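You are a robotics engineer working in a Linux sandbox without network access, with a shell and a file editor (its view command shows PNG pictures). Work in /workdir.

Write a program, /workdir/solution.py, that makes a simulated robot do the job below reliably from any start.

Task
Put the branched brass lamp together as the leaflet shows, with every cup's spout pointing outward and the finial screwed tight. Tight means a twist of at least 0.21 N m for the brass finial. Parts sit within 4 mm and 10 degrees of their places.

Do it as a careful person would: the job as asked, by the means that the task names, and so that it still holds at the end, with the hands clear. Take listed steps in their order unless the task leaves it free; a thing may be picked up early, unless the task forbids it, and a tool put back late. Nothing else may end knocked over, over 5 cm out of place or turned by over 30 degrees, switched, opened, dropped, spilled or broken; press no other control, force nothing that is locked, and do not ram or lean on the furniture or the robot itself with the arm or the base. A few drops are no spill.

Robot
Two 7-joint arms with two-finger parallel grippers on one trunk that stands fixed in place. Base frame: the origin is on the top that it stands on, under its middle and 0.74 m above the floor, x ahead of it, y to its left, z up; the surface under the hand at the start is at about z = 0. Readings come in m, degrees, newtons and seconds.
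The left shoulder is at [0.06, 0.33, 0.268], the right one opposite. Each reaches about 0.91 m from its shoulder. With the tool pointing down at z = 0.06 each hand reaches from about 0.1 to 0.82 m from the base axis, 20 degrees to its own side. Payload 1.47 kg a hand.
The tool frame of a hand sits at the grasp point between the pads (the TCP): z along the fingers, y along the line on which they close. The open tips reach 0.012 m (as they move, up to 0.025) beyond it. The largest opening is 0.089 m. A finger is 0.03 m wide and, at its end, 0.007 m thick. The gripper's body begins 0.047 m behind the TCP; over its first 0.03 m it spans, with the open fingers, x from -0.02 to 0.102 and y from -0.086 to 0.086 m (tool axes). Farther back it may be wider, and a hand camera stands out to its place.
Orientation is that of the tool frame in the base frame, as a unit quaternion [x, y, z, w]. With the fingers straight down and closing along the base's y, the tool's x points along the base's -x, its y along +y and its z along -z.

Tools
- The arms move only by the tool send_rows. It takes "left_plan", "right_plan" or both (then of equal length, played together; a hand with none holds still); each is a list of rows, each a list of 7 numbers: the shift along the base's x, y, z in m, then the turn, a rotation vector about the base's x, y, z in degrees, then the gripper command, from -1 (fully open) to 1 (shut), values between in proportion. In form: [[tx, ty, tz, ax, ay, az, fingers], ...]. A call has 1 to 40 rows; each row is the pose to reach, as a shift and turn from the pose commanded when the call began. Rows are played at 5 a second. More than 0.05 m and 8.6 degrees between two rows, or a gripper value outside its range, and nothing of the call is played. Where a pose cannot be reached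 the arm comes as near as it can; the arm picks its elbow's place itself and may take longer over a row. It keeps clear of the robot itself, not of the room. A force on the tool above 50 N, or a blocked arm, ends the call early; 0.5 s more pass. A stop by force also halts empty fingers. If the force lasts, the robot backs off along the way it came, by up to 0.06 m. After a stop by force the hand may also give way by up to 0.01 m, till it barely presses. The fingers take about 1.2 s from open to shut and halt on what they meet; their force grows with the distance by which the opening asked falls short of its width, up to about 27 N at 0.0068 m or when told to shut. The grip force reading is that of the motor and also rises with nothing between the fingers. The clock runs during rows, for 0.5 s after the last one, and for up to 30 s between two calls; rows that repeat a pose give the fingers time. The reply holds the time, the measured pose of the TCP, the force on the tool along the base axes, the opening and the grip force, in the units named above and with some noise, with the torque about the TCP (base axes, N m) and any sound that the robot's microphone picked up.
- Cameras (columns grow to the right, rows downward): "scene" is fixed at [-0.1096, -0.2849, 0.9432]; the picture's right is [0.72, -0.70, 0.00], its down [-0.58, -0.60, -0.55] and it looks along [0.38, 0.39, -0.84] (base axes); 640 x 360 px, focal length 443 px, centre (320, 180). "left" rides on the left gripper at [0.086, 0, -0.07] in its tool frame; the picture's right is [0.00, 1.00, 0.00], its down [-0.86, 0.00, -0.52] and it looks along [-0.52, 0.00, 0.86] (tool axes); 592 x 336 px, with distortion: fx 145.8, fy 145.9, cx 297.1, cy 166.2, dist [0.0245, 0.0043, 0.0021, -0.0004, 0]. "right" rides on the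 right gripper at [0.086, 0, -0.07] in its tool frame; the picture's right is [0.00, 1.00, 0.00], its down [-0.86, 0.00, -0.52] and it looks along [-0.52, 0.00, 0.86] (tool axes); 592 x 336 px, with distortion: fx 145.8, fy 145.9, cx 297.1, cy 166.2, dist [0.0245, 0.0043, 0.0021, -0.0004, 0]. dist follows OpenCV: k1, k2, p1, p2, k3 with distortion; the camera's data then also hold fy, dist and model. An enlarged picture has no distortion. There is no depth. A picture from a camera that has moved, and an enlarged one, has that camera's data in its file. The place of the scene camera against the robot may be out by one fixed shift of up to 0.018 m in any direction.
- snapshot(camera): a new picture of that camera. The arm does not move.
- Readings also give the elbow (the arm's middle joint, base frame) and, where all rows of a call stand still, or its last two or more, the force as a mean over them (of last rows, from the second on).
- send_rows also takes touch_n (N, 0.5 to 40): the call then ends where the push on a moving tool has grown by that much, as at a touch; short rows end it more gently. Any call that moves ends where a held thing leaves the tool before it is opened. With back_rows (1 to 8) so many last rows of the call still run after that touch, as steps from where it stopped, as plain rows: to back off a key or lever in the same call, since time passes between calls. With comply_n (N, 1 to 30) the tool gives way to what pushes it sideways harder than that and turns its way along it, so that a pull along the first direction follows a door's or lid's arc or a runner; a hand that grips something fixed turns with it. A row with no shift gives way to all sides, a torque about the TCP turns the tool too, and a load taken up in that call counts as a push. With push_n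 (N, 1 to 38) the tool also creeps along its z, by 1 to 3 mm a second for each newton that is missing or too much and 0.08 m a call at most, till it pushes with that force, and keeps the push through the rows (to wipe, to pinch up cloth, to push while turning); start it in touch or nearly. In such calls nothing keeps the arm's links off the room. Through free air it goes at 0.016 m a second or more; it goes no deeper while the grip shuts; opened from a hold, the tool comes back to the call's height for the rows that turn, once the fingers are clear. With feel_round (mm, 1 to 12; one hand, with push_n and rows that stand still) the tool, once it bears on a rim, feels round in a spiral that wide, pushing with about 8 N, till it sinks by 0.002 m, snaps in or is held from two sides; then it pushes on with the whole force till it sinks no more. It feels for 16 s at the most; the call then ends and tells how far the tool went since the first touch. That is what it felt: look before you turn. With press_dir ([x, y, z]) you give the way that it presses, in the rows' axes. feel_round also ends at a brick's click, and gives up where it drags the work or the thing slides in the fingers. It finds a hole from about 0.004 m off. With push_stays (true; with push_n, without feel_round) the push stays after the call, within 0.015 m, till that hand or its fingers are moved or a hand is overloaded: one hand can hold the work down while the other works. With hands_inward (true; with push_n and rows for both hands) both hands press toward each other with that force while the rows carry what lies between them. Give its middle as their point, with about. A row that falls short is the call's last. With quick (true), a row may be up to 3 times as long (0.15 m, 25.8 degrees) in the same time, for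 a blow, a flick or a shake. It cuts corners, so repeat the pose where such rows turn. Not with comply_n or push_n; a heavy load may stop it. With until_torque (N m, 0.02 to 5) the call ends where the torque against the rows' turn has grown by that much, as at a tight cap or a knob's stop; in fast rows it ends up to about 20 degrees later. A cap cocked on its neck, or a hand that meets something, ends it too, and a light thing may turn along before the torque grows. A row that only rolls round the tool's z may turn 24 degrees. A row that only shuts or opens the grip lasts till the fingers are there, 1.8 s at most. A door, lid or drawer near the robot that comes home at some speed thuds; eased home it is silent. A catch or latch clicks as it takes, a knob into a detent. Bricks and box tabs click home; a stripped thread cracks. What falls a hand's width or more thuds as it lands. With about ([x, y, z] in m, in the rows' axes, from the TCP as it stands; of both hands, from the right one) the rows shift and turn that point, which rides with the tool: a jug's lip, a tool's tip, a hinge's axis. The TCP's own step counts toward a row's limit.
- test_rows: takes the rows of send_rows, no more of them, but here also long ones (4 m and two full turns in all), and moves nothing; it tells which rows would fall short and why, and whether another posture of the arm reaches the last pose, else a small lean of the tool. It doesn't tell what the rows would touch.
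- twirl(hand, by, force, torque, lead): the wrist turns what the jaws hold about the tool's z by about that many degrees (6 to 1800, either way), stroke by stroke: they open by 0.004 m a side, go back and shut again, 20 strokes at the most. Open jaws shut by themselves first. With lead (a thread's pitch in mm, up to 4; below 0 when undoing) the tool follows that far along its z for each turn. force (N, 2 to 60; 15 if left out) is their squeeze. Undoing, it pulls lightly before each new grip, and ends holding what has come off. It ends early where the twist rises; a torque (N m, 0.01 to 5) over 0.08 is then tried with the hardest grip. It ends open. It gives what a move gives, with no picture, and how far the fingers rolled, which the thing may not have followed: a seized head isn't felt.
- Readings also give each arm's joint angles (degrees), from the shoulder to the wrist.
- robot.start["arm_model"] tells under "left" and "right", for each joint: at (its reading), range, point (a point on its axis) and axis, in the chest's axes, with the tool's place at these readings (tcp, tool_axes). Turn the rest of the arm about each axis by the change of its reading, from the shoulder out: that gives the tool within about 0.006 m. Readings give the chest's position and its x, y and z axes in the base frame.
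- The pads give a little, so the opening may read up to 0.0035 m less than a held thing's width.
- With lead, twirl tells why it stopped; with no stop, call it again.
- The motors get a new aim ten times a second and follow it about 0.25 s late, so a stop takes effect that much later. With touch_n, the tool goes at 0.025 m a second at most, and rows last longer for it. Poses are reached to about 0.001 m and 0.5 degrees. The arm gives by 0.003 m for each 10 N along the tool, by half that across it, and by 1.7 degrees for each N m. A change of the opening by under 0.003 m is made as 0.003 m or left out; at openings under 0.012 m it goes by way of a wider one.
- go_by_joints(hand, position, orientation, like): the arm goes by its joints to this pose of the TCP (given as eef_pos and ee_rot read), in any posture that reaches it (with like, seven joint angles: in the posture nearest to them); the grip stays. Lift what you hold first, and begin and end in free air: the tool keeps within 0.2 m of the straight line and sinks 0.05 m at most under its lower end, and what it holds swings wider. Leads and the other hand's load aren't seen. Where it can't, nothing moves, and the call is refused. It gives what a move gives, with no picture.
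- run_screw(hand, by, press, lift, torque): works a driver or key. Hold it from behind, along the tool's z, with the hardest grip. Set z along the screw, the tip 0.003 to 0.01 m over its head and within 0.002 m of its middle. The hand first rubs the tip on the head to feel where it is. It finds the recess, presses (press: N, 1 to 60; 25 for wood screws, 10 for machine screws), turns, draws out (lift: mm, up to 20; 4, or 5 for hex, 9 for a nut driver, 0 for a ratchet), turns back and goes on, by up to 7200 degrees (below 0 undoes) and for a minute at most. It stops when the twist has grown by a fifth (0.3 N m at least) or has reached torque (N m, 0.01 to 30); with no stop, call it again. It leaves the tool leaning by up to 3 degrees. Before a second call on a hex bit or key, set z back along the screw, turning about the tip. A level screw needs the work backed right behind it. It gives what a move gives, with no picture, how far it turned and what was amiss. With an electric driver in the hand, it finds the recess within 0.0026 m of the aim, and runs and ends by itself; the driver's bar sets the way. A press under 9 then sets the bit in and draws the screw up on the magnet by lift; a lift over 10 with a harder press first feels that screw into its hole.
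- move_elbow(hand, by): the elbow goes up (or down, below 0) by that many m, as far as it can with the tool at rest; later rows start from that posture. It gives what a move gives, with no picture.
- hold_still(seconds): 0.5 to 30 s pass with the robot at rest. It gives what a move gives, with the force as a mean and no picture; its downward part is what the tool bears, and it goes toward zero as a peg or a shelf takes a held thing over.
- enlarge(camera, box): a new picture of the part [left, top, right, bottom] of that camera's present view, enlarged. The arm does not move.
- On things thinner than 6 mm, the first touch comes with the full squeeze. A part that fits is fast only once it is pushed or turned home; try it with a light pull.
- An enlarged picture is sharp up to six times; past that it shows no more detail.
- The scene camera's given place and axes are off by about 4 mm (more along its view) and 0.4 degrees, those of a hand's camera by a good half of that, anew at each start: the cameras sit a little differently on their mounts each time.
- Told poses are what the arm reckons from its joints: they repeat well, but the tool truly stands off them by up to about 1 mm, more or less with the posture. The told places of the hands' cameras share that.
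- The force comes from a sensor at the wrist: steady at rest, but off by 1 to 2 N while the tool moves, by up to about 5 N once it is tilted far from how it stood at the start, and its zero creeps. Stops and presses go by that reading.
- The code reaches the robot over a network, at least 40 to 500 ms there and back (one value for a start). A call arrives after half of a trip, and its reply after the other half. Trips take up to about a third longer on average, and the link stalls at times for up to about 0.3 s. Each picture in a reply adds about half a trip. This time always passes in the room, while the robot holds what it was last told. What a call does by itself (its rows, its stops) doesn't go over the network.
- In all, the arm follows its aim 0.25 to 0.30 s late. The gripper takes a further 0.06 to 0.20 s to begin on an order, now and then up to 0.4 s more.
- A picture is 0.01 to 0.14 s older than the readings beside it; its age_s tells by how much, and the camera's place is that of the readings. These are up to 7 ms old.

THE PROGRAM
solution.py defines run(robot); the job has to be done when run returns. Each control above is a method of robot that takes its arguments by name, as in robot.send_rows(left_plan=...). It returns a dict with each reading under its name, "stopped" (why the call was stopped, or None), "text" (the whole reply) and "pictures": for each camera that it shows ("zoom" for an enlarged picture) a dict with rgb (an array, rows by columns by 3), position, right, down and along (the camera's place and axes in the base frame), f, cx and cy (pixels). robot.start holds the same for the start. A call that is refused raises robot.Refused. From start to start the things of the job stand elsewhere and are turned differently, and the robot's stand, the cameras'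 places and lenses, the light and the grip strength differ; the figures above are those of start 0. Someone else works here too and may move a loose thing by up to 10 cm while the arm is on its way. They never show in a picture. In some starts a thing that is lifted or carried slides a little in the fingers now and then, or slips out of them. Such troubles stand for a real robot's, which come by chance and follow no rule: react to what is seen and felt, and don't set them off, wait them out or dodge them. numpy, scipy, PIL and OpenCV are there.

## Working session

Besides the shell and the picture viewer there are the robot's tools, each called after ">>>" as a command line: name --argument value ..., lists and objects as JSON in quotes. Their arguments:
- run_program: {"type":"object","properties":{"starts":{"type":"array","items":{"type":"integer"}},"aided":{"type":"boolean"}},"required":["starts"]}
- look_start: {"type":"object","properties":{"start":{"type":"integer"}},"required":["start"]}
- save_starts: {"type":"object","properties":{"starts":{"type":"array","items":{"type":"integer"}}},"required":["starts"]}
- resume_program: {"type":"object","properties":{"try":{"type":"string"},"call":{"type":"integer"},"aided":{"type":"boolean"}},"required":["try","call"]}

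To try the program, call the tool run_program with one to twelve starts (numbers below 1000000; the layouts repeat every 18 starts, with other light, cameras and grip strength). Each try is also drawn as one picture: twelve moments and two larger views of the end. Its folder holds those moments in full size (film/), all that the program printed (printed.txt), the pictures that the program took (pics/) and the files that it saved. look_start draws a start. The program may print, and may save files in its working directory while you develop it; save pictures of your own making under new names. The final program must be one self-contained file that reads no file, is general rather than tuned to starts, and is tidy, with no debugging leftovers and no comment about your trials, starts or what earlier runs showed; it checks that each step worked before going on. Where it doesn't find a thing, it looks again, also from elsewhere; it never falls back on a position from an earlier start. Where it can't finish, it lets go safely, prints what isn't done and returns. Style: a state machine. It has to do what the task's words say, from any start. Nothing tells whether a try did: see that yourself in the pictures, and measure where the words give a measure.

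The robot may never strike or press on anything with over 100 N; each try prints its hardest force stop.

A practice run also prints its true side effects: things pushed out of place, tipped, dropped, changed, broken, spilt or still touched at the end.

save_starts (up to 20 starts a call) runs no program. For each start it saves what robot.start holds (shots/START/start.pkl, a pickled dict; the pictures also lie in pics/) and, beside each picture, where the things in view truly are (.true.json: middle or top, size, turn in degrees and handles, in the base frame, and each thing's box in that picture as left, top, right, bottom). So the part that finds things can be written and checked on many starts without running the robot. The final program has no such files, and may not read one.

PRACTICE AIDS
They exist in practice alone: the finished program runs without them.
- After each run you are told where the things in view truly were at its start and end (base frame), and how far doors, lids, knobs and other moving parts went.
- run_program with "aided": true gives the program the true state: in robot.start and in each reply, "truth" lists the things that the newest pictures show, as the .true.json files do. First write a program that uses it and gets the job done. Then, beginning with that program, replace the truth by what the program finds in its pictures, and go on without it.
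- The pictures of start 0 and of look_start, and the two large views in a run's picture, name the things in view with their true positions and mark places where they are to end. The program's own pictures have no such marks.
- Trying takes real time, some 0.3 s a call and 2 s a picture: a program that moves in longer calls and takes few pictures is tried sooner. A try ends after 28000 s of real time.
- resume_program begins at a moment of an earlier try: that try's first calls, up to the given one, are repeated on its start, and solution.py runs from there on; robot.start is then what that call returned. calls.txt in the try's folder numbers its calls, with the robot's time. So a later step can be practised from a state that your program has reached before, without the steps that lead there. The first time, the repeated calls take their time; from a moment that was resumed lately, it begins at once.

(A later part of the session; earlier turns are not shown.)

```bash
cd /workdir && ls && wc -l src/*.py && cat build.sh
```

```text
build.sh
dev.py
devu.py
exp
log.txt
m0.png
m1.png
mont.py
o1.txt
o2.txt
pics
runs
shots
solution.py
src
src_013
start0
t1.py
t10.py
t11.py
t12.py
t13.py
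t14.py
t15.py
t16.py
t17.py
t18.py
t19.py
t2.py
t20.py
t3.py
t4.py
t5.py
t6.py
t7.py
t8.py
t9.py
   94 src/10_geometry.py
   96 src/20_mesh.py
  172 src/30_parts.py
  212 src/40_vision.py
  194 src/45_finding.py
   56 src/50_kinematics.py
  230 src/60_hand.py
  182 src/65_space.py
  174 src/70_table.py
   80 src/75_arms.py
  397 src/80_job.py
 1887 total
#!/bin/bash
cd /workdir
if [ $# -eq 0 ]; then cat src/[0-9]*.py | grep -v 'TRACE(' > solution.py; else cat src/[0-9]*.py exp/state.py exp/log.py "$@" > solution.py; fi
python3 -c "import ast;ast.parse(open('solution.py').read())"
```

```bash
cd /workdir && cat src/0*.py src/1*.py src/2*.py src/3*.py
```

```text
from functools import lru_cache

import cv2
import numpy as np
from scipy.linalg import block_diag
from scipy.spatial import cKDTree
from scipy.spatial.transform import Rotation

MM = 0.001
EX, EY, UP = np.eye(3)


# ---------------------------------------------------------------- geometry

def unit(v):
    v = np.asarray(v, float)
    return v / np.maximum(np.linalg.norm(v, axis=-1, keepdims=True), 1e-12)


def turn(axis, degrees):
    return Rotation.from_rotvec(unit(axis) * np.radians(degrees)).as_matrix()


def square(R):
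    """The rotation nearest to a rounded matrix."""
    return Rotation.from_matrix(R).as_matrix()


def heading(v):
    return float(np.degrees(np.arctan2(v[1], v[0])))


def towards(degrees):
    return turn(UP, degrees)[:, 0]


def wrap(degrees):
    return (degrees + 180.0) % 360.0 - 180.0


def angle(a, b):
    return float(np.degrees(np.arccos(np.clip(unit(a) @ unit(b), -1, 1))))


def swing(a, b):
    """The smallest rotation that takes direction a to direction b."""
    axis = np.cross(a, b)
    if np.linalg.norm(axis) < 1e-9:
        axis = np.cross(a, EX if abs(unit(a)[0]) < 0.9 else EY)
    return turn(axis, angle(a, b))


def level(v):
    return np.asarray(v, float) * [1, 1, 0]


def corners(x, y, z):
    return np.array([(u, v, w) for u in x for v in y for w in z])


class Pose:
    """A rigid transform: position p and rotation matrix R."""

    def __init__(self, p=(0, 0, 0), R=np.eye(3)):
        self.p = np.array(p, float)
        self.R = np.array(R, float)

    def __call__(self, points):
        return np.asarray(points) @ self.R.T + self.p

    def __mul__(self, other):
        return Pose(self(other.p), self.R @ other.R)

    def inv(self):
        return Pose(-self.R.T @ self.p, self.R.T)

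    def shifted(self, by):
        return Pose(self.p + by, self.R)

    def turned(self, R, about):
        return Pose(R @ (self.p - about) + about, R @ self.R)

    def degrees_to(self, other):
        return float(np.degrees(Rotation.from_matrix(other.R @ self.R.T).magnitude()))

    @property
    def tilt(self):
        return angle(self.R[:, 2], UP)

    @property
    def yaw(self):
        return heading(self.R[:, 0])


# ---------------------------------------------------------------- shapes

def loft(rings):
    """Vertices and triangles of a capped tube through closed rings of points (mm)."""
    rings = np.asarray(rings, float)
    count, n = rings.shape[:2]
    points = np.vstack([rings.reshape(-1, 3), rings[0].mean(0), rings[-1].mean(0)]) * MM
    a = np.arange(n)
    b = (a + 1) % n
    faces = [np.c_[b, a, np.full(n, count * n)],
             np.c_[a + (count - 1) * n, b + (count - 1) * n, np.full(n, count * n + 1)]]
    for k in np.arange(count - 1) * n:
        faces += [np.c_[k + a, k + b, k + n + b], np.c_[k + a, k + n + b, k + n + a]]
    faces = np.vstack(faces)
    if np.linalg.det(points[faces]).sum() < 0:
        faces = faces[:, ::-1]
    return points, faces


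def lathe(profile, n=40, at=(0, 0), bulge=None):
    """A body turned about z from (radius, height) pairs; bulge(angle, r, z) adds to the radius."""
    a = np.arange(n) * 2 * np.pi / n
    rings = []
    for r, z in profile:
        radius = r + (bulge(a, r, z) if bulge else 0)
        rings.append(np.c_[at[0] + radius * np.cos(a), at[1] + radius * np.sin(a), np.full(n, z)])
    return loft(rings)


def box(x, y, z):
    return loft([[(x[0], y[0], h), (x[1], y[0], h), (x[1], y[1], h), (x[0], y[1], h)] for h in z])


def sweep(path, half=4.0, wide=3.87, bevel=0.6):
    """A square bar along a path in the xz plane."""
    path = np.array(path, float)
    d = unit(np.diff(path, axis=0))
    tangents = unit(np.vstack([d[:1], d[:-1] + d[1:], d[-1:]]))
    section = [(half, wide - bevel), (half - bevel, wide), (bevel - half, wide), (-half, wide - bevel)]
    section += [(a, -b) for a, b in section[::-1]]
    return loft([[(x - a * tz, b, z + a * tx) for a, b in section] for (x, z), (tx, tz) in zip(path, tangents)])


class Shape:
    """A triangle mesh that can tell which of its edges show in a picture."""

    def __init__(self, pieces, openings=(), crease=55):
        starts = np.cumsum([0] + [len(p) for p, _ in pieces])
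        self.points = np.vstack([p for p, _ in pieces])
        self.faces = np.vstack([f + s for (_, f), s in zip(pieces, starts)])
        corners = self.points[self.faces]
        self.normals = unit(np.cross(corners[:, 1] - corners[:, 0], corners[:, 2] - corners[:, 0]))
        sides = np.sort(self.faces[:, [0, 1, 1, 2, 2, 0]].reshape(-1, 2), axis=1)
        order = np.lexsort(sides.T)
        self.edges = sides[order[::2]]
        first, second = order[::2] // 3, order[1::2] // 3
        self.flanks = np.stack([self.normals[first], self.normals[second]], 1)
        self.convex = np.einsum('ij,ij->i', self.normals[first],
                                corners[second].mean(1) - corners[first].mean(1)) < 0
        bend = np.einsum('ij,ij->i', self.flanks[:, 0], self.flanks[:, 1])
        self.sharp = self.convex & (bend < np.cos(np.radians(crease)))
        for outline in openings:
            n = len(outline)
            ring = len(self.points) + np.arange(n)
            self.points = np.vstack([self.points, np.asarray(outline) * MM])
            self.edges = np.vstack([self.edges, np.c_[ring, np.roll(ring, -1)]])
            self.flanks = np.concatenate([self.flanks, np.tile(UP, (n, 2, 1))])
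            self.convex = np.r_[self.convex, np.ones(n, bool)]
            self.sharp = np.r_[self.sharp, np.ones(n, bool)]
        self.middle = (self.points.min(0) + self.points.max(0)) / 2
        self.radius = np.linalg.norm(self.points - self.middle, axis=1).max()

    def outline(self, eye, spacing):
        """Evenly spaced samples (edge number, share along it) of the edges that show from eye."""
        a, b = self.points[self.edges[:, 0]], self.points[self.edges[:, 1]]
        sight = unit(eye - (a + b) / 2)
        facing = np.einsum('ijk,ik->ij', self.flanks, sight)
        rim = self.convex & (facing[:, 0] * facing[:, 1] < 0)
        shown = np.flatnonzero(rim | (self.sharp & (facing.min(1) > 0.1)))
        length = np.linalg.norm(np.cross(b - a, sight)[shown], axis=1)
        ends = np.cumsum(length)
        at = np.arange(spacing / 2, ends[-1], spacing)
        k = np.searchsorted(ends, at)
        return shown[k], 1 - (ends[k] - at) / length[k], rim[shown[k]]

    def cloud(self, spacing):
        """Points spread over the surface, about spacing apart."""
        corners = self.points[self.faces]
        area = np.linalg.norm(np.cross(corners[:, 1] - corners[:, 0], corners[:, 2] - corners[:, 0]), axis=1) / 2
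        rng = np.random.default_rng(0)
        count = int(8 * area.sum() / spacing ** 2)
        picked = corners[rng.choice(len(area), count, p=area / area.sum())]
        points = np.einsum('ij,ijk->ik', rng.dirichlet(np.ones(3), count), picked)
        return points[np.unique(np.round(points / spacing), axis=0, return_index=True)[1]]


# ---------------------------------------------------------------- the gripper and the things, in mm

MOUNT = Pose([0.086, 0, -0.07], turn(EY, -31.17) @ turn(UP, 90))


def tip_reach(width):
    """How far the fingertips stand beyond the TCP at an opening."""
    return float(np.interp(width / MM, [0, 15, 30, 45, 60, 75, 88.8], [24.6, 25.1, 24.8, 23.4, 21, 17.1, 12.2])) * MM


def rounded(x, y, corner):
    """The outline of a rectangle with rounded corners."""
    centres = [(x[1] - corner, y[1] - corner), (x[0] + corner, y[1] - corner),
               (x[0] + corner, y[0] + corner), (x[1] - corner, y[0] + corner)]
    return [(u + corner * np.cos(a), v + corner * np.sin(a))
            for k, (u, v) in enumerate(centres) for a in np.radians(90 * k + np.array([0, 30, 60, 90]))]


def fingers(width):
    tip = tip_reach(width) / MM
    pieces = []
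    for side in (-1, 1):
        for half, z, y, corner in [(14.7, (tip - 44.8, tip - 1.4), (0, 2.2), 2.7),
                                   (15, (tip - 46, tip + 0.1), (2.2, 7.35), 2.15),
                                   (8.2, (tip - 50, tip - 10), (7.35, 13.7), 3.2)]:
            pieces.append(loft([[(u, side * (width / MM / 2 + face), v) for u, v in rounded((-half, half), z, corner)]
                                for face in y]))
    return Shape(pieces, crease=120)


def hand_boxes(width):
    """Boxes round the hand, in its tool frame: four for the fingers, then the rest."""
    tip, gap = tip_reach(width) / MM, width / MM / 2
    wide = max(63, gap + 42)
    boxes = [((-x, x), sorted((side * (gap + y[0]), side * (gap + y[1]))), z) for x, y, z in
             [(15, (0, 7.4), (tip - 46, tip)), (8.2, (7.4, 13.7), (tip - 46, tip - 10)),
              (14, (0, 22), (tip - 52, tip - 36))] for side in (-1, 1)]
    boxes += [((-20, 20), (-wide, wide), (-80, min(tip - 50, -47))), ((-30, 30), (-50, 50), (-80, -47)),
              ((-20, 20), (gap + 14, wide), (-50, tip - 50)), ((-20, 20), (-wide, -gap - 14), (-50, tip - 50)),
              ((-45, 45), (-63, 63), (-170, -80)), ((-57, -30), (-19, 19), (-120, -79)),
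              ((76, 111), (-13, 13), (-100, -64)), ((35, 90), (-13, 13), (-130, -84))]
    return np.array(boxes) * MM


def bored(profile, n=40):
    """A turned part with a bore for the rod, chamfered below."""
    return lathe([(4.55, 1.2), (5.75, 0), *profile, (4.55, profile[-1][1]), (4.55, 1.3)], n)


def spout(a, r, z):
    return 9.8 * np.exp(-np.abs(wrap(np.degrees(a))) / 14.65) * np.clip((z - 16.7) / 15.6, 0, 1) ** 1.26 * (r > 12)


def dish_points(a, r, z):
    return 8.2 * np.exp(-np.abs((np.degrees(a) + 36) % 72 - 36) / 6.4) * np.clip((z - 5) / 9.2, 0, 1) * (r > 30)


def rod(start):
    return lathe([(3.8, z) for z in np.linspace(start, 235.1, 5)] + [(2.65, 236)], 24)


def tray(side, holders):
    """A tray with two bars on one side and round holders for the cups."""
    rings = [[(x, y, z) for x, y in rounded((d - 135, 135 - d), (d - 145, 145 - d), 16 - d)]
             for d, z in [(1, 0), (0, 12), (3, 12), (4, 4)]]
    return Shape([loft(rings), box((-105, 35), sorted((14 * side, 36 * side)), (4, 25.5)),
                  box((-105, 35), sorted((80 * side, 96 * side)), (4, 17.5)),
                  *[lathe([(16, 4), (16, 19)], 24, at) for at in holders]])


class Hold:
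    """Where a part can be gripped: a point (x, z), the width there and how far the fingertips go past it.

    The part is round about its z there, unless across gives the direction in which the fingers have to close.
    spins are the turns of the hand about that z, each with a price.
    """

    def __init__(self, x, z, width, depth, across=EY, spins=None):
        self.point, self.width, self.depth = np.array([x, 0, z]) * MM, width * MM, depth * MM
        self.axes = swing(EY, across)
        self.spins = spins or dict.fromkeys(range(0, 360, 15), 0)


class Kind:
    """A sort of thing.

    symmetry: how often it looks alike in a turn (0: round); seat: its height on the rod;
    lean: how many degrees the hand may lean while it fits the part.
    """

    def __init__(self, name, shape, symmetry=0, seat=None, holds=(), lean=55, spacing=0.003):
        self.name, self.shape, self.symmetry = name, shape, symmetry
        self.seat, self.holds, self.lean = seat, holds, lean
        self.cloud = shape.cloud(spacing)


ROD_TOP = 0.236
THREAD_PITCH = 1.25
TRAY_FLOOR = 0.004
HOLES = [Pose(20 * MM * (towards(a) + UP), turn(UP, a)) for a in range(0, 360, 60)]
HOLE_RIM = 4.2 * MM * np.array([(1, 1, 0), (-1, 1, 0), (-1, -1, 0), (1, -1, 0)])
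PEG_TIP = np.array([0, 0, -15]) * MM
SOCKET = Pose(np.array([75.9, 0, 17]) * MM)

FOOT = Kind('foot', Shape([lathe([(73.6, 0), (73.6, 5.2), (70.7, 7.6), (65.5, 8.3), (63.6, 12.8), (55.9, 14.8),
                                  (27.8, 23.4), (19.9, 32.4), (21.2, 34.5), (19, 40)], 72), rod(39)]), spacing=0.004)
THICK_STEM = Kind('thick stem', Shape([bored([(18, 0), (17.7, 4.1), (12.2, 7.4), (12.5, 9.3), (20.7, 17), (20.7, 28.9),
                                              (12, 38.3), (11.6, 41.5), (16.8, 45.8), (17.1, 50)])]),
                  seat=0.040, holds=[Hold(0, 23, 41.4, 10)])
HUB = Kind('hub', Shape([bored([(26, 0), (29, 3), (29, 19.4), (28.4, 20)], 48)], [h(HOLE_RIM) / MM for h in HOLES]),
           symmetry=6, seat=0.090, holds=[Hold(0, 11.5, 58, 6)])
SLIM_STEM = Kind('slim stem', Shape([bored([(12.3, 0), (12.4, 5.8), (8.9, 10.1), (10.3, 31.7), (15.7, 41.4),
                                            (15.6, 52.2), (10.5, 56.5), (11, 60)])]),
                 seat=0.110, holds=[Hold(0, 47, 31.4, 11)])
ARM = Kind('arm', Shape([sweep([(0.4, 4), (1.1, 11.3), (2, 15.7), (3.5, 18.5), (6, 21), (14.1, 24.7), (17.8, 25.4),
                                (21.7, 24.8), (25.6, 23.2), (28.8, 20), (35.6, 8.3), (38, 4.4), (41.7, 1.5),
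                                (45.1, -0.2), (65, -4.3), (68, -4.5), (70.9, -3.3), (73.6, -0.8), (74.9, 3.3),
                                (75.8, 12.3)]),
                         sweep([(0, -15), (0, 0.5)], 3.87, 3.9, 0.5), box((-4.1, 7.9), (-4.5, 4.5), (0, 4.5)),
                         lathe([(6.2, 12), (11.4, 17.2), (11.4, 30.9), (9.45, 30.9), (9.45, 17)], 32, (75.9, 0))],
                        crease=60),
           symmetry=1, lean=25, spacing=0.0025,
           holds=[Hold(75.9, 24, 22.8, 9, spins={side + off: abs(off) / 20 for side in (90, 270)
                                                 for off in range(-30, 31, 15)}),
                  Hold(30, 17, 7.7, 10, spins={0: 4, 180: 4}),
                  Hold(72, 11.2, 39.4, 3, across=UP, spins={0: 4, 180: 4})])
CUP = Kind('cup', Shape([lathe([(7, 0), (8, 1), (8, 16.7), (19.2, 21.9), (20.7, 25.9), (20.7, 32.3), (18.7, 32.3),
                                (18.2, 25.9), (10, 21.9)], 72, bulge=spout)]),
           symmetry=1, holds=[Hold(0, 29, 41.4, 9)], lean=25)
RING = Kind('ring', Shape([bored([(11.4, 0), (20.6, 2.8), (20.5, 11.3), (10.4, 14)])]),
            seat=0.170, holds=[Hold(0, 7, 41, 5.5)])
DISH = Kind('dish', Shape([lathe([(4.55, 1.2), (5.75, 0), (20, 0), (42, 5), (48.3, 14.2), (46.1, 14.2), (40, 6),
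                                  (12.25, 4), (12.25, 24), (4.55, 24), (4.55, 1.3)], 90, bulge=dish_points)]),
            symmetry=5, seat=0.184, holds=[Hold(0, 15, 24.5, 7)])
BEAD = Kind('bead', Shape([bored([(10, 0), (14.2, 3.4), (14.2, 12.7), (10.2, 16)])]),
            seat=0.208, holds=[Hold(0, 8, 28.4, 5.5)])
FINIAL = Kind('finial', Shape([lathe([(4.55, 10), (4.55, 1.2), (5.75, 0), (11.1, 0), (11, 5), (16, 11.2),
                                      (15.9, 23.5), (7.1, 34.4), (8.9, 40.7), (1.5, 63.3)])], crease=35),
              seat=0.224, holds=[Hold(0, 17, 32, 9)], lean=1)
LEAFLET_ORDER = [THICK_STEM, HUB, SLIM_STEM, *6 * [ARM], *6 * [CUP], RING, DISH, BEAD, FINIAL]

ROD_TIP = Kind('tip of the rod', Shape([rod(205)]))
TRAYS = [Kind('tray', tray(1, [(-94.3, -108), (-94.3, -35), (-27.4, -40)])),
         Kind('tray', tray(-1, [(-94.3, 108), (-94.3, 35), (-27.4, 70)]))]
HOLDER = Kind('cup holder', Shape([lathe([(16, 0), (16, 15)])]))
LEAFLET = Kind('leaflet', Shape([loft([[(0, y, 3), (149, y, 261), (195, y, 0)] for y in (-210, 210)])]), spacing=0.008)
WALL = Kind('wall', Shape([box((195, 200), (-900, 900), (0, 700))]), spacing=0.025)
POST = Kind('post', Shape([lathe([(50, 0), (50, 110)]),
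                           loft([[(x + dx, y, z) for x, y in rounded((-25, 25), (-25, 25), 20)]
                                 for dx, z in [(0, 110), (-180, 800)]])]), spacing=0.008)
PEDESTAL = Kind('pedestal', Shape([lathe([(64, 0), (64, 12), (48, 16), (50, 180), (50, 320)])]), spacing=0.006)
SHOULDER = Kind('shoulder', Shape([loft([[(x, y, z) for x, y in rounded((-135, 135), (-75, 75), 60)]
                                         for z in (170, 430)])]), spacing=0.008)


class Thing:
    def __init__(self, kind, pose):
        self.kind, self.pose = kind, pose

    @property
    def middle(self):
        return self.pose(self.kind.shape.middle)

    @property
    def body(self):
        return self.kind.shape, self.pose

    @property
    def points(self):
        return self.pose(self.kind.cloud)

cat: 'src/0*.py': No such file or directory
```

```bash
cd /workdir && cat src/4*.py src/5*.py
```

```text
# ---------------------------------------------------------------- pictures

def stitch(tiles):
    """One picture, its focal length and its centre from enlargements taken at one place."""
    f = float(tiles[0]['f'])
    centres = [np.array([tile['cx'], tile['cy']], float) - 0.5 for tile in tiles]
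    if len(tiles) == 1:
        return np.asarray(tiles[0]['rgb']), f, centres[0]
    scales = [f / tile['f'] for tile in tiles]
    low = np.min([-k * c for k, c in zip(scales, centres)], 0)
    high = np.max([k * (PICTURE - 2 - c) for k, c in zip(scales, centres)], 0)
    size = tuple((high - low).astype(int).tolist())
    total, weights = 0, 0
    for tile, k, c in zip(tiles, scales, centres):
        warp = np.c_[k * np.eye(2), -k * c - low]
        rgb = np.asarray(tile['rgb'], np.float32)
        inward = cv2.distanceTransform(np.pad(np.ones(rgb.shape[:2], np.uint8), 1), cv2.DIST_L1, 3)[1:-1, 1:-1]
        weight = cv2.warpAffine(inward, warp, size)[..., None] + 1e-4
        total = total + weight * cv2.warpAffine(rgb, warp, size, borderMode=cv2.BORDER_REPLICATE)
        weights = weights + weight
    return np.round(total / weights).astype(np.uint8), f, -low


class View:
    """An undistorted picture with the pose of its camera (x right, y down, z along)."""

    def __init__(self, rgb, f, centre, tool, mount, opening):
        self.rgb, self.f, self.centre = rgb, f, centre
        self.tool, self.camera = tool, tool * mount
        self.fingers = [(fingers(opening), tool)]
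        self.load = []
        self.size = np.array(self.rgb.shape[1::-1])
        smooth = cv2.GaussianBlur(self.rgb.astype(np.float32), (0, 0), 0.9)
        self.tone = np.log(smooth + 14)

    def project(self, points):
        q = (np.asarray(points) - self.camera.p) @ self.camera.R
        depth = np.maximum(q[..., 2], 1e-3)
        return self.f * q[..., :2] / depth[..., None] + self.centre, depth

    def inside(self, pixels, margin=0):
        return np.all((pixels >= margin) & (pixels <= self.size - 1 - margin), axis=-1)

    def ray(self, pixels):
        q = (np.asarray(pixels, float) - self.centre) / self.f
        return unit(np.concatenate([q, np.ones_like(q[..., :1])], -1) @ self.camera.R.T)

    def on_level(self, pixels, z):
        ray = self.ray(pixels)
        return self.camera.p + ray * ((z - self.camera.p[2]) / ray[..., 2:])

    def likeness(self, colour, known):
        """How much each pixel looks like brass or like a blue tray; far below 0 on the hand and on known shapes."""
        yellow = self.tone @ np.array([0.6, 0.4, -1], np.float32)
        yellow -= np.median(yellow[(yellow > -0.1) & (yellow < 0.4)])
        result = np.clip((yellow - 0.15) / 0.22 if colour == 'brass' else (-yellow - 0.2) / 0.2, 0, 1)
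        result = cv2.morphologyEx(result, cv2.MORPH_CLOSE, np.ones((7, 7), np.uint8))
        covered = np.zeros(result.shape, np.uint8)
        for shape, pose in [*self.fingers, *self.load, *known]:
            corners = pose(shape.points)[shape.faces]
            pixels, depth = self.project(corners[self.faces_front(shape, pose)])
            for face in np.round(pixels[depth.min(1) > 0.02]).astype(np.int32):
                cv2.fillConvexPoly(covered, face, 1)
        return np.where(cv2.dilate(covered, np.ones((5, 5), np.uint8)), np.float32(-100), result)

    def faces_front(self, shape, pose):
        eye = pose.inv()(self.camera.p)
        return np.einsum('ij,ij->i', shape.normals, eye - shape.points[shape.faces[:, 0]]) > 0

    def flattened(self, image, corner, cell, size):
        """An image of this view, laid on a level grid; far below 0 outside it."""
        lens = np.array([[self.f, 0, self.centre[0]], [0, self.f, self.centre[1]], [0, 0, 1]])
        warp = lens @ self.camera.R.T @ np.c_[cell * EY, cell * EX, corner - self.camera.p]
        return cv2.warpPerspective(image, warp, (int(size[1]), int(size[0])), borderValue=-100,
                                   flags=cv2.INTER_LINEAR | cv2.WARP_INVERSE_MAP)

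    def hidden(self, points, shape, pose, slack=0.0012):
        """Which points have the shape between them and the camera."""
        pixels, depth = self.project(points)
        result = np.zeros(len(pixels), bool)
        flat, far = self.project(pose(shape.points))
        if far.min() > depth.max() or np.any(flat.min(0) > pixels.max(0)) or np.any(flat.max(0) < pixels.min(0)):
            return result
        faces = shape.faces[self.faces_front(shape, pose)]
        flat, far = flat[faces], far[faces]
        keep = far.min(1) > 0.002
        flat, far = flat[keep], far[keep]
        low, high = flat.min(1), flat.max(1)
        i, t = np.nonzero((pixels[:, None, 0] >= low[:, 0]) & (pixels[:, None, 0] <= high[:, 0])
                          & (pixels[:, None, 1] >= low[:, 1]) & (pixels[:, None, 1] <= high[:, 1]))
        d = flat[t] - pixels[i, None]
        e = np.roll(d, -1, axis=1)
        share = np.roll(d[..., 0] * e[..., 1] - d[..., 1] * e[..., 0], -1, axis=1)
        total = share.sum(1, keepdims=True)
        share = share / np.where(np.abs(total) < 1e-9, np.inf, total)
        covered = (share.min(1) > 1e-6) & ((share / far[t]).sum(1) * (depth[i] - slack) > 1)
        result[i[covered]] = True
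        return result


class Edges:
    """The edges that a shape at a pose should show in a view, and the true ones near each."""

    CHOICES = 6

    def __init__(self, view, shape, pose, reach, others=(), count=260):
        eye = pose.inv()(view.camera.p)
        self.scale = view.f / max(view.project(pose(shape.middle))[1], 0.03)
        spacing = max(3.0 / self.scale, 12 * shape.radius / count)
        edge, share, rim = shape.outline(eye, spacing)
        ends = pose(shape.points[shape.edges[edge]])
        points = ends[:, 0] + share[:, None] * (ends[:, 1] - ends[:, 0])
        pixels, depth = view.project(points)
        along = unit(view.project(points + 1e-4 * unit(ends[:, 1] - ends[:, 0]))[0] - pixels)
        normal = np.c_[along[:, 1], -along[:, 0]]
        outward = view.project(points + 1e-4 * shape.flanks[edge].sum(1) @ pose.R.T)[0] - pixels
        normal *= np.where(np.einsum('ij,ij->i', normal, outward) < 0, -1, 1)[:, None]
        keep = np.flatnonzero(view.inside(pixels, 4) & (depth > 0.02))
        for other, place in [(shape, pose), *others, *view.fingers, *view.load]:
            if len(keep):
                keep = keep[~view.hidden(points[keep], other, place)]
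        self.view, self.edge, self.share, self.rim = view, edge[keep], share[keep], rim[keep]
        self.points, self.pixels, self.normal = points[keep], pixels[keep], normal[keep]
        q = (self.pixels - view.centre) / view.f
        self.pull = (np.c_[self.normal, -np.einsum('ij,ij->i', self.normal, q)]
                     @ view.camera.R.T) * (view.f / depth[keep])[:, None]
        self.offset = np.zeros((len(keep), self.CHOICES))
        self.strength = np.zeros((len(keep), self.CHOICES))
        if len(keep):
            self.search(int(np.clip(reach * self.scale, 5, 70)))

    def search(self, reach):
        steps = np.arange(-reach - 2, reach + 3)
        along = np.c_[-self.normal[:, 1], self.normal[:, 0]]
        line = self.pixels[:, None] + steps[:, None] * self.normal[:, None]
        tone = 0
        for side in (-2, 0, 2):
            at = (line + side * along[:, None]).astype(np.float32)
            tone = tone + cv2.remap(self.view.tone, at, None, cv2.INTER_LINEAR,
                                    borderMode=cv2.BORDER_REPLICATE) / 3
        slope = (tone[:, 2:] - tone[:, :-2]) / 2
        grey = slope.mean(2)
        change = np.sqrt(grey ** 2 + 3 * ((slope - grey[..., None]) ** 2).mean(2))
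        before, here, after = change[:, :-2], change[:, 1:-1], change[:, 2:]
        peak = np.where((here >= before) & (here > after), np.maximum(here - 0.012, 0), 0)
        exact = steps[2:-2] + np.clip(0.5 * (before - after) / np.minimum(before - 2 * here + after, -1e-9), -1, 1)
        best = np.argsort(-peak, axis=1)[:, :self.CHOICES]
        self.offset = np.take_along_axis(exact, best, 1)
        peak = np.take_along_axis(peak, best, 1)
        self.strength = peak / (peak + 0.035)


class Fit:
    """The result of fitting a shape: its pose, the share of its edges that were found and how many should show."""

    def __init__(self, pose, found, count):
        self.pose, self.found, self.count = pose, found, count
        self.merit = count * (found - 0.7)


def spread(shift, degrees, axes=np.eye(3)):
    """How far a guessed pose may be off: a matrix that takes unit noise to a shift and a turn."""
    result = np.zeros((6, 6))
    result[:3, :3] = axes * np.maximum(np.broadcast_to(shift, 3), 1e-6)
    result[3:, 3:] = axes * np.radians(np.maximum(np.broadcast_to(degrees, 3), 1e-3))
    return result


def fit(views, shape, guess, doubt, others=(), tries=40, slack=0.0):
    """Move a shape from a guessed pose, within the doubt about it, until its edges match the views.

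    others are shapes with poses that may hide it; slack is how far the views may disagree.
    """
    pivot = guess(shape.middle)
    reach = 2.5 * (np.linalg.norm(doubt[:3], 2) + 0.5 * shape.radius * np.linalg.norm(doubt[3:], 2) + slack)
    rng = np.random.default_rng(1)
    size = 6 + 2 * len(views) * (slack > 0)
    state, pose = np.zeros(size), guess
    for stage in range(3):
        sets = [Edges(view, shape, pose, reach, others) for view in views]
        count = sum(len(s.points) for s in sets)
        if count < 12:
            return Fit(guess, 0.0, count)
        about = pivot + doubt[:3] @ state[:6]
        J = np.vstack([np.c_[s.pull, np.cross(s.points - about, s.pull)] for s in sets]) @ doubt
        if slack:
            J = np.c_[J, block_diag(*[slack * s.scale * s.normal for s in sets])]
        offset = np.vstack([s.offset for s in sets]) - (J[:, 6:] @ state[6:])[:, None]
        strength = np.vstack([s.strength for s in sets])
        widest = max(reach * max(s.scale for s in sets) / 4, 1.5)
        starts = np.zeros((tries if stage == 0 else max(tries // 4, 1), size))
        starts[1:, :6] = rng.normal(size=(len(starts) - 1, 6))
        if stage:
            starts[1:] *= np.minimum(1, widest / np.maximum(np.sqrt((J ** 2).mean(0)), 1e-6))
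        for width in np.geomspace(min(widest, 12), 1.0, 14):
            miss = offset - (starts @ J.T)[..., None]
            weight = strength * np.exp(-0.5 * (miss / width) ** 2)
            weight /= weight.sum(2, keepdims=True) + 0.15
            trust = 0.25 / width ** 2
            normal = trust * (J.T * weight.sum(2)[:, None]) @ J + np.eye(size)
            force = trust * (weight * miss).sum(2) @ J - (state + starts)
            starts += np.linalg.solve(normal, force[..., None])[..., 0]
        miss = offset - (starts @ J.T)[..., None]
        match = (strength * np.exp(-0.5 * (miss / 1.3) ** 2)).max(2)
        best = np.argmax(match.sum(1) - ((state + starts) ** 2).sum(1))
        state = state + starts[best]
        step = doubt @ state[:6]
        pose = guess.turned(Rotation.from_rotvec(step[3:]).as_matrix(), pivot).shifted(step[:3])
        reach = max(reach / 3, 0.0012 + 2 * slack)
    return Fit(pose, float((match[best] > 0.2).mean()), count)


# ---------------------------------------------------------------- finding things

CELL = 0.0025


def spins(kind):
    """The turns about its z at which a part is looked for."""
    return np.arange(0, 360 / kind.symmetry, 30 if kind is CUP else 18) if kind.symmetry else [0]


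def resting(kind, fallen):
    """The rotations in which a part is looked for: as it is laid out, or as it may lie after a fall."""
    if kind is ARM:
        rolls = (-135, 135, 180) if fallen else (0, -25, 25, -65, 65, -92, 92)
        return [turn(UP, yaw) @ turn(EX, roll) @ turn(EY, 5 * (abs(roll) < 45))
                for yaw in range(0, 360, 10) for roll in rolls]
    if not fallen or kind is FOOT:
        return [turn(UP, spin) for spin in spins(kind)]
    upside_down = [turn(UP, spin) @ turn(EX, 180) for spin in spins(kind) if kind not in (RING, BEAD, FINIAL)]
    lean = {CUP: 60, FINIAL: 100}.get(kind, 90)
    lying = [turn(UP, yaw) @ turn(EY, lean) @ turn(UP, spin) for yaw in range(0, 360, 20)
             for spin in (spins(kind)[1::2] if kind is CUP else [0]) if kind is not DISH]
    return upside_down + lying


def pattern(kind, R):
    """Points just under the top of a part that rests so, and points just beside it, which tell it from others."""
    rng = np.random.default_rng(0)
    points = kind.cloud[kind.cloud[:, 2] < 0.07] @ R.T
    plan = np.zeros((200, 200), np.uint8)
    plan[tuple(np.round(points[:, :2] / MM).astype(int).T + 100)] = 1
    plan = cv2.morphologyEx(plan, cv2.MORPH_CLOSE, np.ones((7, 7), np.uint8))
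    within, apart = (cv2.distanceTransform(side, cv2.DIST_L2, 3) for side in (plan, 1 - plan))
    tree, lowest = cKDTree(points[:, :2]), points[:, 2].min()
    heights = lowest + 0.88 * (points[:, 2] - lowest)
    probes = []
    for zone in (within > 2, (apart > 3.5) & (apart < 6)):
        places = (rng.permutation(np.argwhere(zone))[:44] - 100) * MM
        probes.append(np.c_[places, heights[tree.query(places, 5)[1]].max(1)])
    return R, *probes, lowest


@lru_cache(maxsize=None)
def patterns(kind, fallen):
    return [pattern(kind, R) for R in resting(kind, fallen)]


class Hull:
    """The space over the table in cells, each rated by how much of a colour all views show there."""

    def __init__(self, views, colour, low, high, known=()):
        self.low = np.array(low, float)
        size = ((np.array(high) - low) / CELL).astype(int) + 1
        least, total, seen = np.ones(size, np.float32), np.zeros(size, np.float32), np.zeros(size, np.float32)
        for view in views:
            shade = view.likeness(colour, [thing.body for thing in known])
            layers = np.dstack([view.flattened(shade, self.low + k * CELL * UP, CELL, size[:2])
                                for k in range(size[2])])
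            shown = layers >= 0
            least = np.where(shown, np.minimum(least, layers), least)
            total += layers * shown
            seen += shown
        self.rating = (0.7 * least + 0.3 * total / np.maximum(seen, 1)) * (seen >= 2)

    def at(self, points):
        cells = np.round((points - self.low) / CELL).astype(int)
        return self.rating[tuple(np.moveaxis(np.clip(cells, 0, np.array(self.rating.shape) - 1), -1, 0))]

    def clear(self, thing):
        """Forget the cells over and under a thing."""
        points = thing.points
        cells = np.round((points[points[:, 2] < 0.08] - self.low)[:, :2] / CELL).astype(int)
        cells = cells[np.all((cells >= 0) & (cells < self.rating.shape[:2]), axis=1)]
        plan = np.zeros(self.rating.shape[:2], np.uint8)
        plan[tuple(cells.T)] = 1
        self.rating[cv2.dilate(plan, np.ones((3, 3), np.uint8)) > 0] = 0

    def guesses(self, kind, fallen):
        """Rated poses at which a part would fill the cells."""
        filled = self.low + CELL * np.argwhere(self.rating > 0.45)
        for R, inner, outer, lowest in patterns(kind, fallen):
            places = filled - inner[0]
            lift = places[:, 2] + lowest
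            places = places[(lift > -0.002) & (lift < (0.028 if fallen or kind is ARM else 0.006))]
            for few in (inner[1:4], inner[4:12]):
                places = places[self.at(places[:, None] + few).mean(1) > 0.5]
            scores = self.at(places[:, None] + inner).mean(1) - 0.7 * self.at(places[:, None] + outer).mean(1)
            while len(scores) and scores.max() > 0.5:
                best = places[scores.argmax()]
                yield scores.max(), Thing(kind, Pose(best, R))
                scores = np.where(np.linalg.norm(level(places - best), axis=1) < 0.02, 0, scores)


def showing(views, thing, most=3):
    """The views that show a thing best."""
    good = [view for view in views if view.inside(view.project(thing.middle)[0], 25)]
    return sorted(good, key=lambda view: np.linalg.norm(view.camera.p - thing.middle))[:most]


def confirm(views, hull, thing, known, fallen):
    """Fit a guessed part to the views; returns how well it then matches them, from 0 to 1."""
    kind = thing.kind
    doubt = spread(0.002, [0.5, 0.5, 8 * bool(kind.symmetry)])
    if fallen or kind is ARM:
        doubt = spread([0.002, 0.002, 0.004], [8, 8, 5])
    others = [other.body for other in known] + [(HOLDER.shape, thing.pose)] * (kind is CUP and not fallen)
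    result = fit(showing(views, thing), kind.shape, thing.pose, doubt, others, tries=16, slack=0.001)
    thing.pose = result.pose
    _, inner, outer, lowest = pattern(kind, thing.pose.R)
    if thing.pose.p[2] + lowest < -0.005:
        return 0.0
    filled, spilt = hull.at(thing.pose.p + inner).mean(), hull.at(thing.pose.p + outer).mean()
    return float(result.found * min(1, filled + 0.25) - 0.2 * spilt)


def pick_out(views, hull, wanted, known, fallen, least):
    """The wanted parts in a hull that match the views at least so well."""
    found = []
    guesses = sorted((g for kind in dict.fromkeys(wanted) for g in hull.guesses(kind, fallen)), key=lambda g: -g[0])
    while guesses:
        top, first = guesses[0]
        near = [g for g in guesses if np.linalg.norm(level(g[1].middle - first.middle)) < 0.012]
        guesses = [g for g in guesses if g not in near]
        trials = []
        for score, thing in near:
            if score > top - 0.25 and [t.kind for _, t in trials].count(thing.kind) < {CUP: 9, ARM: 6}.get(thing.kind, 4):
                trials.append((confirm(views, hull, thing, known + found, fallen), thing))
        merit, thing = max(trials, key=lambda trial: trial[0])
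        TRACE('find', top, [(round(m, 2), t.kind.name) for m, t in trials], thing)
        if merit > least:
            found.append(thing)
            hull.clear(thing)
            guesses = [g for g in guesses if g[1].kind in lacking(wanted, found)
                       and hull.at(g[1].points[::7]).mean() > 0.3]
    return found


def lacking(kinds, things):
    """What is left of a list of kinds when each thing takes its own away."""
    left = list(kinds)
    for thing in things:
        if thing.kind in left:
            left.remove(thing.kind)
    return left


def find_parts(zones, wanted, known):
    """Brass parts of the wanted kinds besides the known things; a zone is views and the box that they show."""
    found = []
    for kinds, fallen, least in [(set(wanted) - {ARM}, False, 0.8), ({ARM}, False, 0.8), (wanted, False, 0.68),
                                 (wanted, True, 0.72)]:
        for views, low, high in zones:
            left = [kind for kind in lacking(wanted, found) if kind in kinds]
            if left:
                hull = Hull(views, 'brass', low, high, known + found)
                found += pick_out(views, hull, left, known + found, fallen, least)
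    return found


def find_trays(views, low, high):
    hull = Hull(views, 'blue', [*low[:2], 0.008], [*high[:2], 0.009])
    blue = cv2.morphologyEx((hull.rating[..., 0] > 0.5).astype(np.uint8), cv2.MORPH_OPEN, np.ones((2, 2), np.uint8))
    trays = []
    for contour in cv2.findContours(blue, cv2.RETR_EXTERNAL, cv2.CHAIN_APPROX_SIMPLE)[0]:
        centre, size, degrees = cv2.minAreaRect(np.ascontiguousarray(contour[..., ::-1]))
        if min(size) * CELL > 0.2:
            guess = Pose(level(hull.low) + CELL * np.r_[centre, 0], turn(UP, (degrees + 45) % 90 - 45))
            fits = [fit(showing(views, Thing(kind, guess)), kind.shape, guess, spread([0.003, 0.003, 0], [0, 0, 1]),
                        slack=0.0008) for kind in TRAYS]
            best = int(np.argmax([result.found for result in fits]))
            trays.append(Thing(TRAYS[best], fits[best].pose))
    return trays


def find_leaflet(views):
    """The leaflet's stand, by the contrast along the lower edge and the sides of its white face."""
    slope = unit([149, 0, 258])
    edge = [(y * EY, slope) for y in np.linspace(-0.2, 0.2, 12)]
    edge += [(side * 0.21 * EY + d * slope, -side * EY) for side in (-1, 1) for d in np.linspace(0.01, 0.13, 7)]
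    probes = np.array([[p + 0.004 * inward, p - 0.004 * inward] for p, inward in edge]) + 0.003 * UP
    places = np.stack(np.meshgrid(np.arange(0.36, 0.66, 0.004), np.arange(-0.2, 0.25, 0.005), 0), -1).reshape(-1, 3)
    trials = []
    for yaw in range(-14, 15, 2):
        points = places[:, None, None] + probes @ turn(UP, yaw).T
        score = np.zeros(len(places))
        for view in views:
            pixels = view.project(points)[0]
            tone = cv2.remap(view.tone[..., 2].copy(), pixels.reshape(len(places), -1, 2).astype(np.float32), None,
                             cv2.INTER_LINEAR).reshape(len(places), -1, 2)
            score += (np.clip(tone[..., 0] - tone[..., 1], -0.2, 0.2) * view.inside(pixels, 20).all(2)).sum(1)
        trials.append((score.max(), Pose(places[score.argmax()], turn(UP, yaw))))
    return Thing(LEAFLET, max(trials, key=lambda trial: trial[0])[1])


# ---------------------------------------------------------------- kinematics

class Chain:
    """The joints of one robot arm. All methods work on many postures at once."""

    EASY = np.array([0, -20, 0, 120, 0, 80, 0.0])
    CARE = np.array([0.6, 0.3, 1, 0.1, 0.5, 0.1, 0])

    def __init__(self, model, chest):
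        self.zero = np.array(model['at'], float)
        self.low, self.high = np.array(model['range'], float).T + [[4], [-4]]
        self.point = chest(model['point'])
        self.axis = unit(np.array(model['axis']) @ chest.R.T)
        self.tool = chest * Pose(model['tcp'], square(np.transpose(model['tool_axes'])))
        self.skew = np.cross(np.eye(3), self.axis[:, None])

    def forward(self, joints):
        """Tool positions and rotations, and each joint's point and axis."""
        a = np.radians(np.atleast_2d(joints) - self.zero)[..., None, None]
        steps = np.eye(3) + np.sin(a) * self.skew + (1 - np.cos(a)) * (self.skew @ self.skew)
        R, shift = np.tile(np.eye(3), (len(a), 1, 1)), 0
        points, axes = [], []
        for i in range(7):
            points.append(R @ self.point[i] + shift)
            axes.append(R @ self.axis[i])
            R = R @ steps[:, i]
            shift = points[i] - R @ self.point[i]
        return R @ self.tool.p + shift, R @ self.tool.R, np.stack(points, 1), np.stack(axes, 1)

    def solve(self, poses, start=None):
        """Joint angles for the poses, from start or else in an easy posture, and whether each pose is reached."""
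        goal = np.array([pose.p for pose in poses])
        axes_wanted = np.array([pose.R for pose in poses])
        away = goal - 0.2 * axes_wanted[:, :, 2] - self.point[0]
        liked = np.tile(self.EASY, (len(poses), 1))
        liked[:, 0] = np.degrees(np.arctan2(away[:, 1], away[:, 0])) * self.axis[0, 2]
        joints = liked.copy() if start is None else np.array(start, float)
        rounds = 24 if start is None else 10
        for k in range(rounds + 1):
            p, R, points, axes = self.forward(joints)
            miss = np.c_[goal - p, 0.3 * Rotation.from_matrix(axes_wanted @ R.swapaxes(1, 2)).as_rotvec()]
            if k == rounds:
                break
            J = np.concatenate([np.cross(axes, p[:, None] - points), 0.3 * axes], 2).swapaxes(1, 2)
            drift = 0.3 * self.CARE * np.radians(liked - joints) * (start is None and k < rounds - 5)
            rest = miss - np.einsum('ijk,ik->ij', J, drift)
            step = drift + np.einsum('ikj,ik->ij', J, np.linalg.solve(J @ J.swapaxes(1, 2) + 1e-4 * np.eye(6),
                                                                    rest[..., None])[..., 0])
            step[:, :6] /= np.maximum(1, np.abs(step[:, :6]).max(1, keepdims=True) / 0.4)
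            joints += np.degrees(step)
            joints[:, :6] = np.clip(joints[:, :6], self.low[:6], self.high[:6])
            if start is None:
                joints[:, 6] = wrap(joints[:, 6])
        return joints, (np.linalg.norm(miss, axis=1) < 0.001) & (np.abs(joints[:, 6]) < self.high[6] - 4)
```

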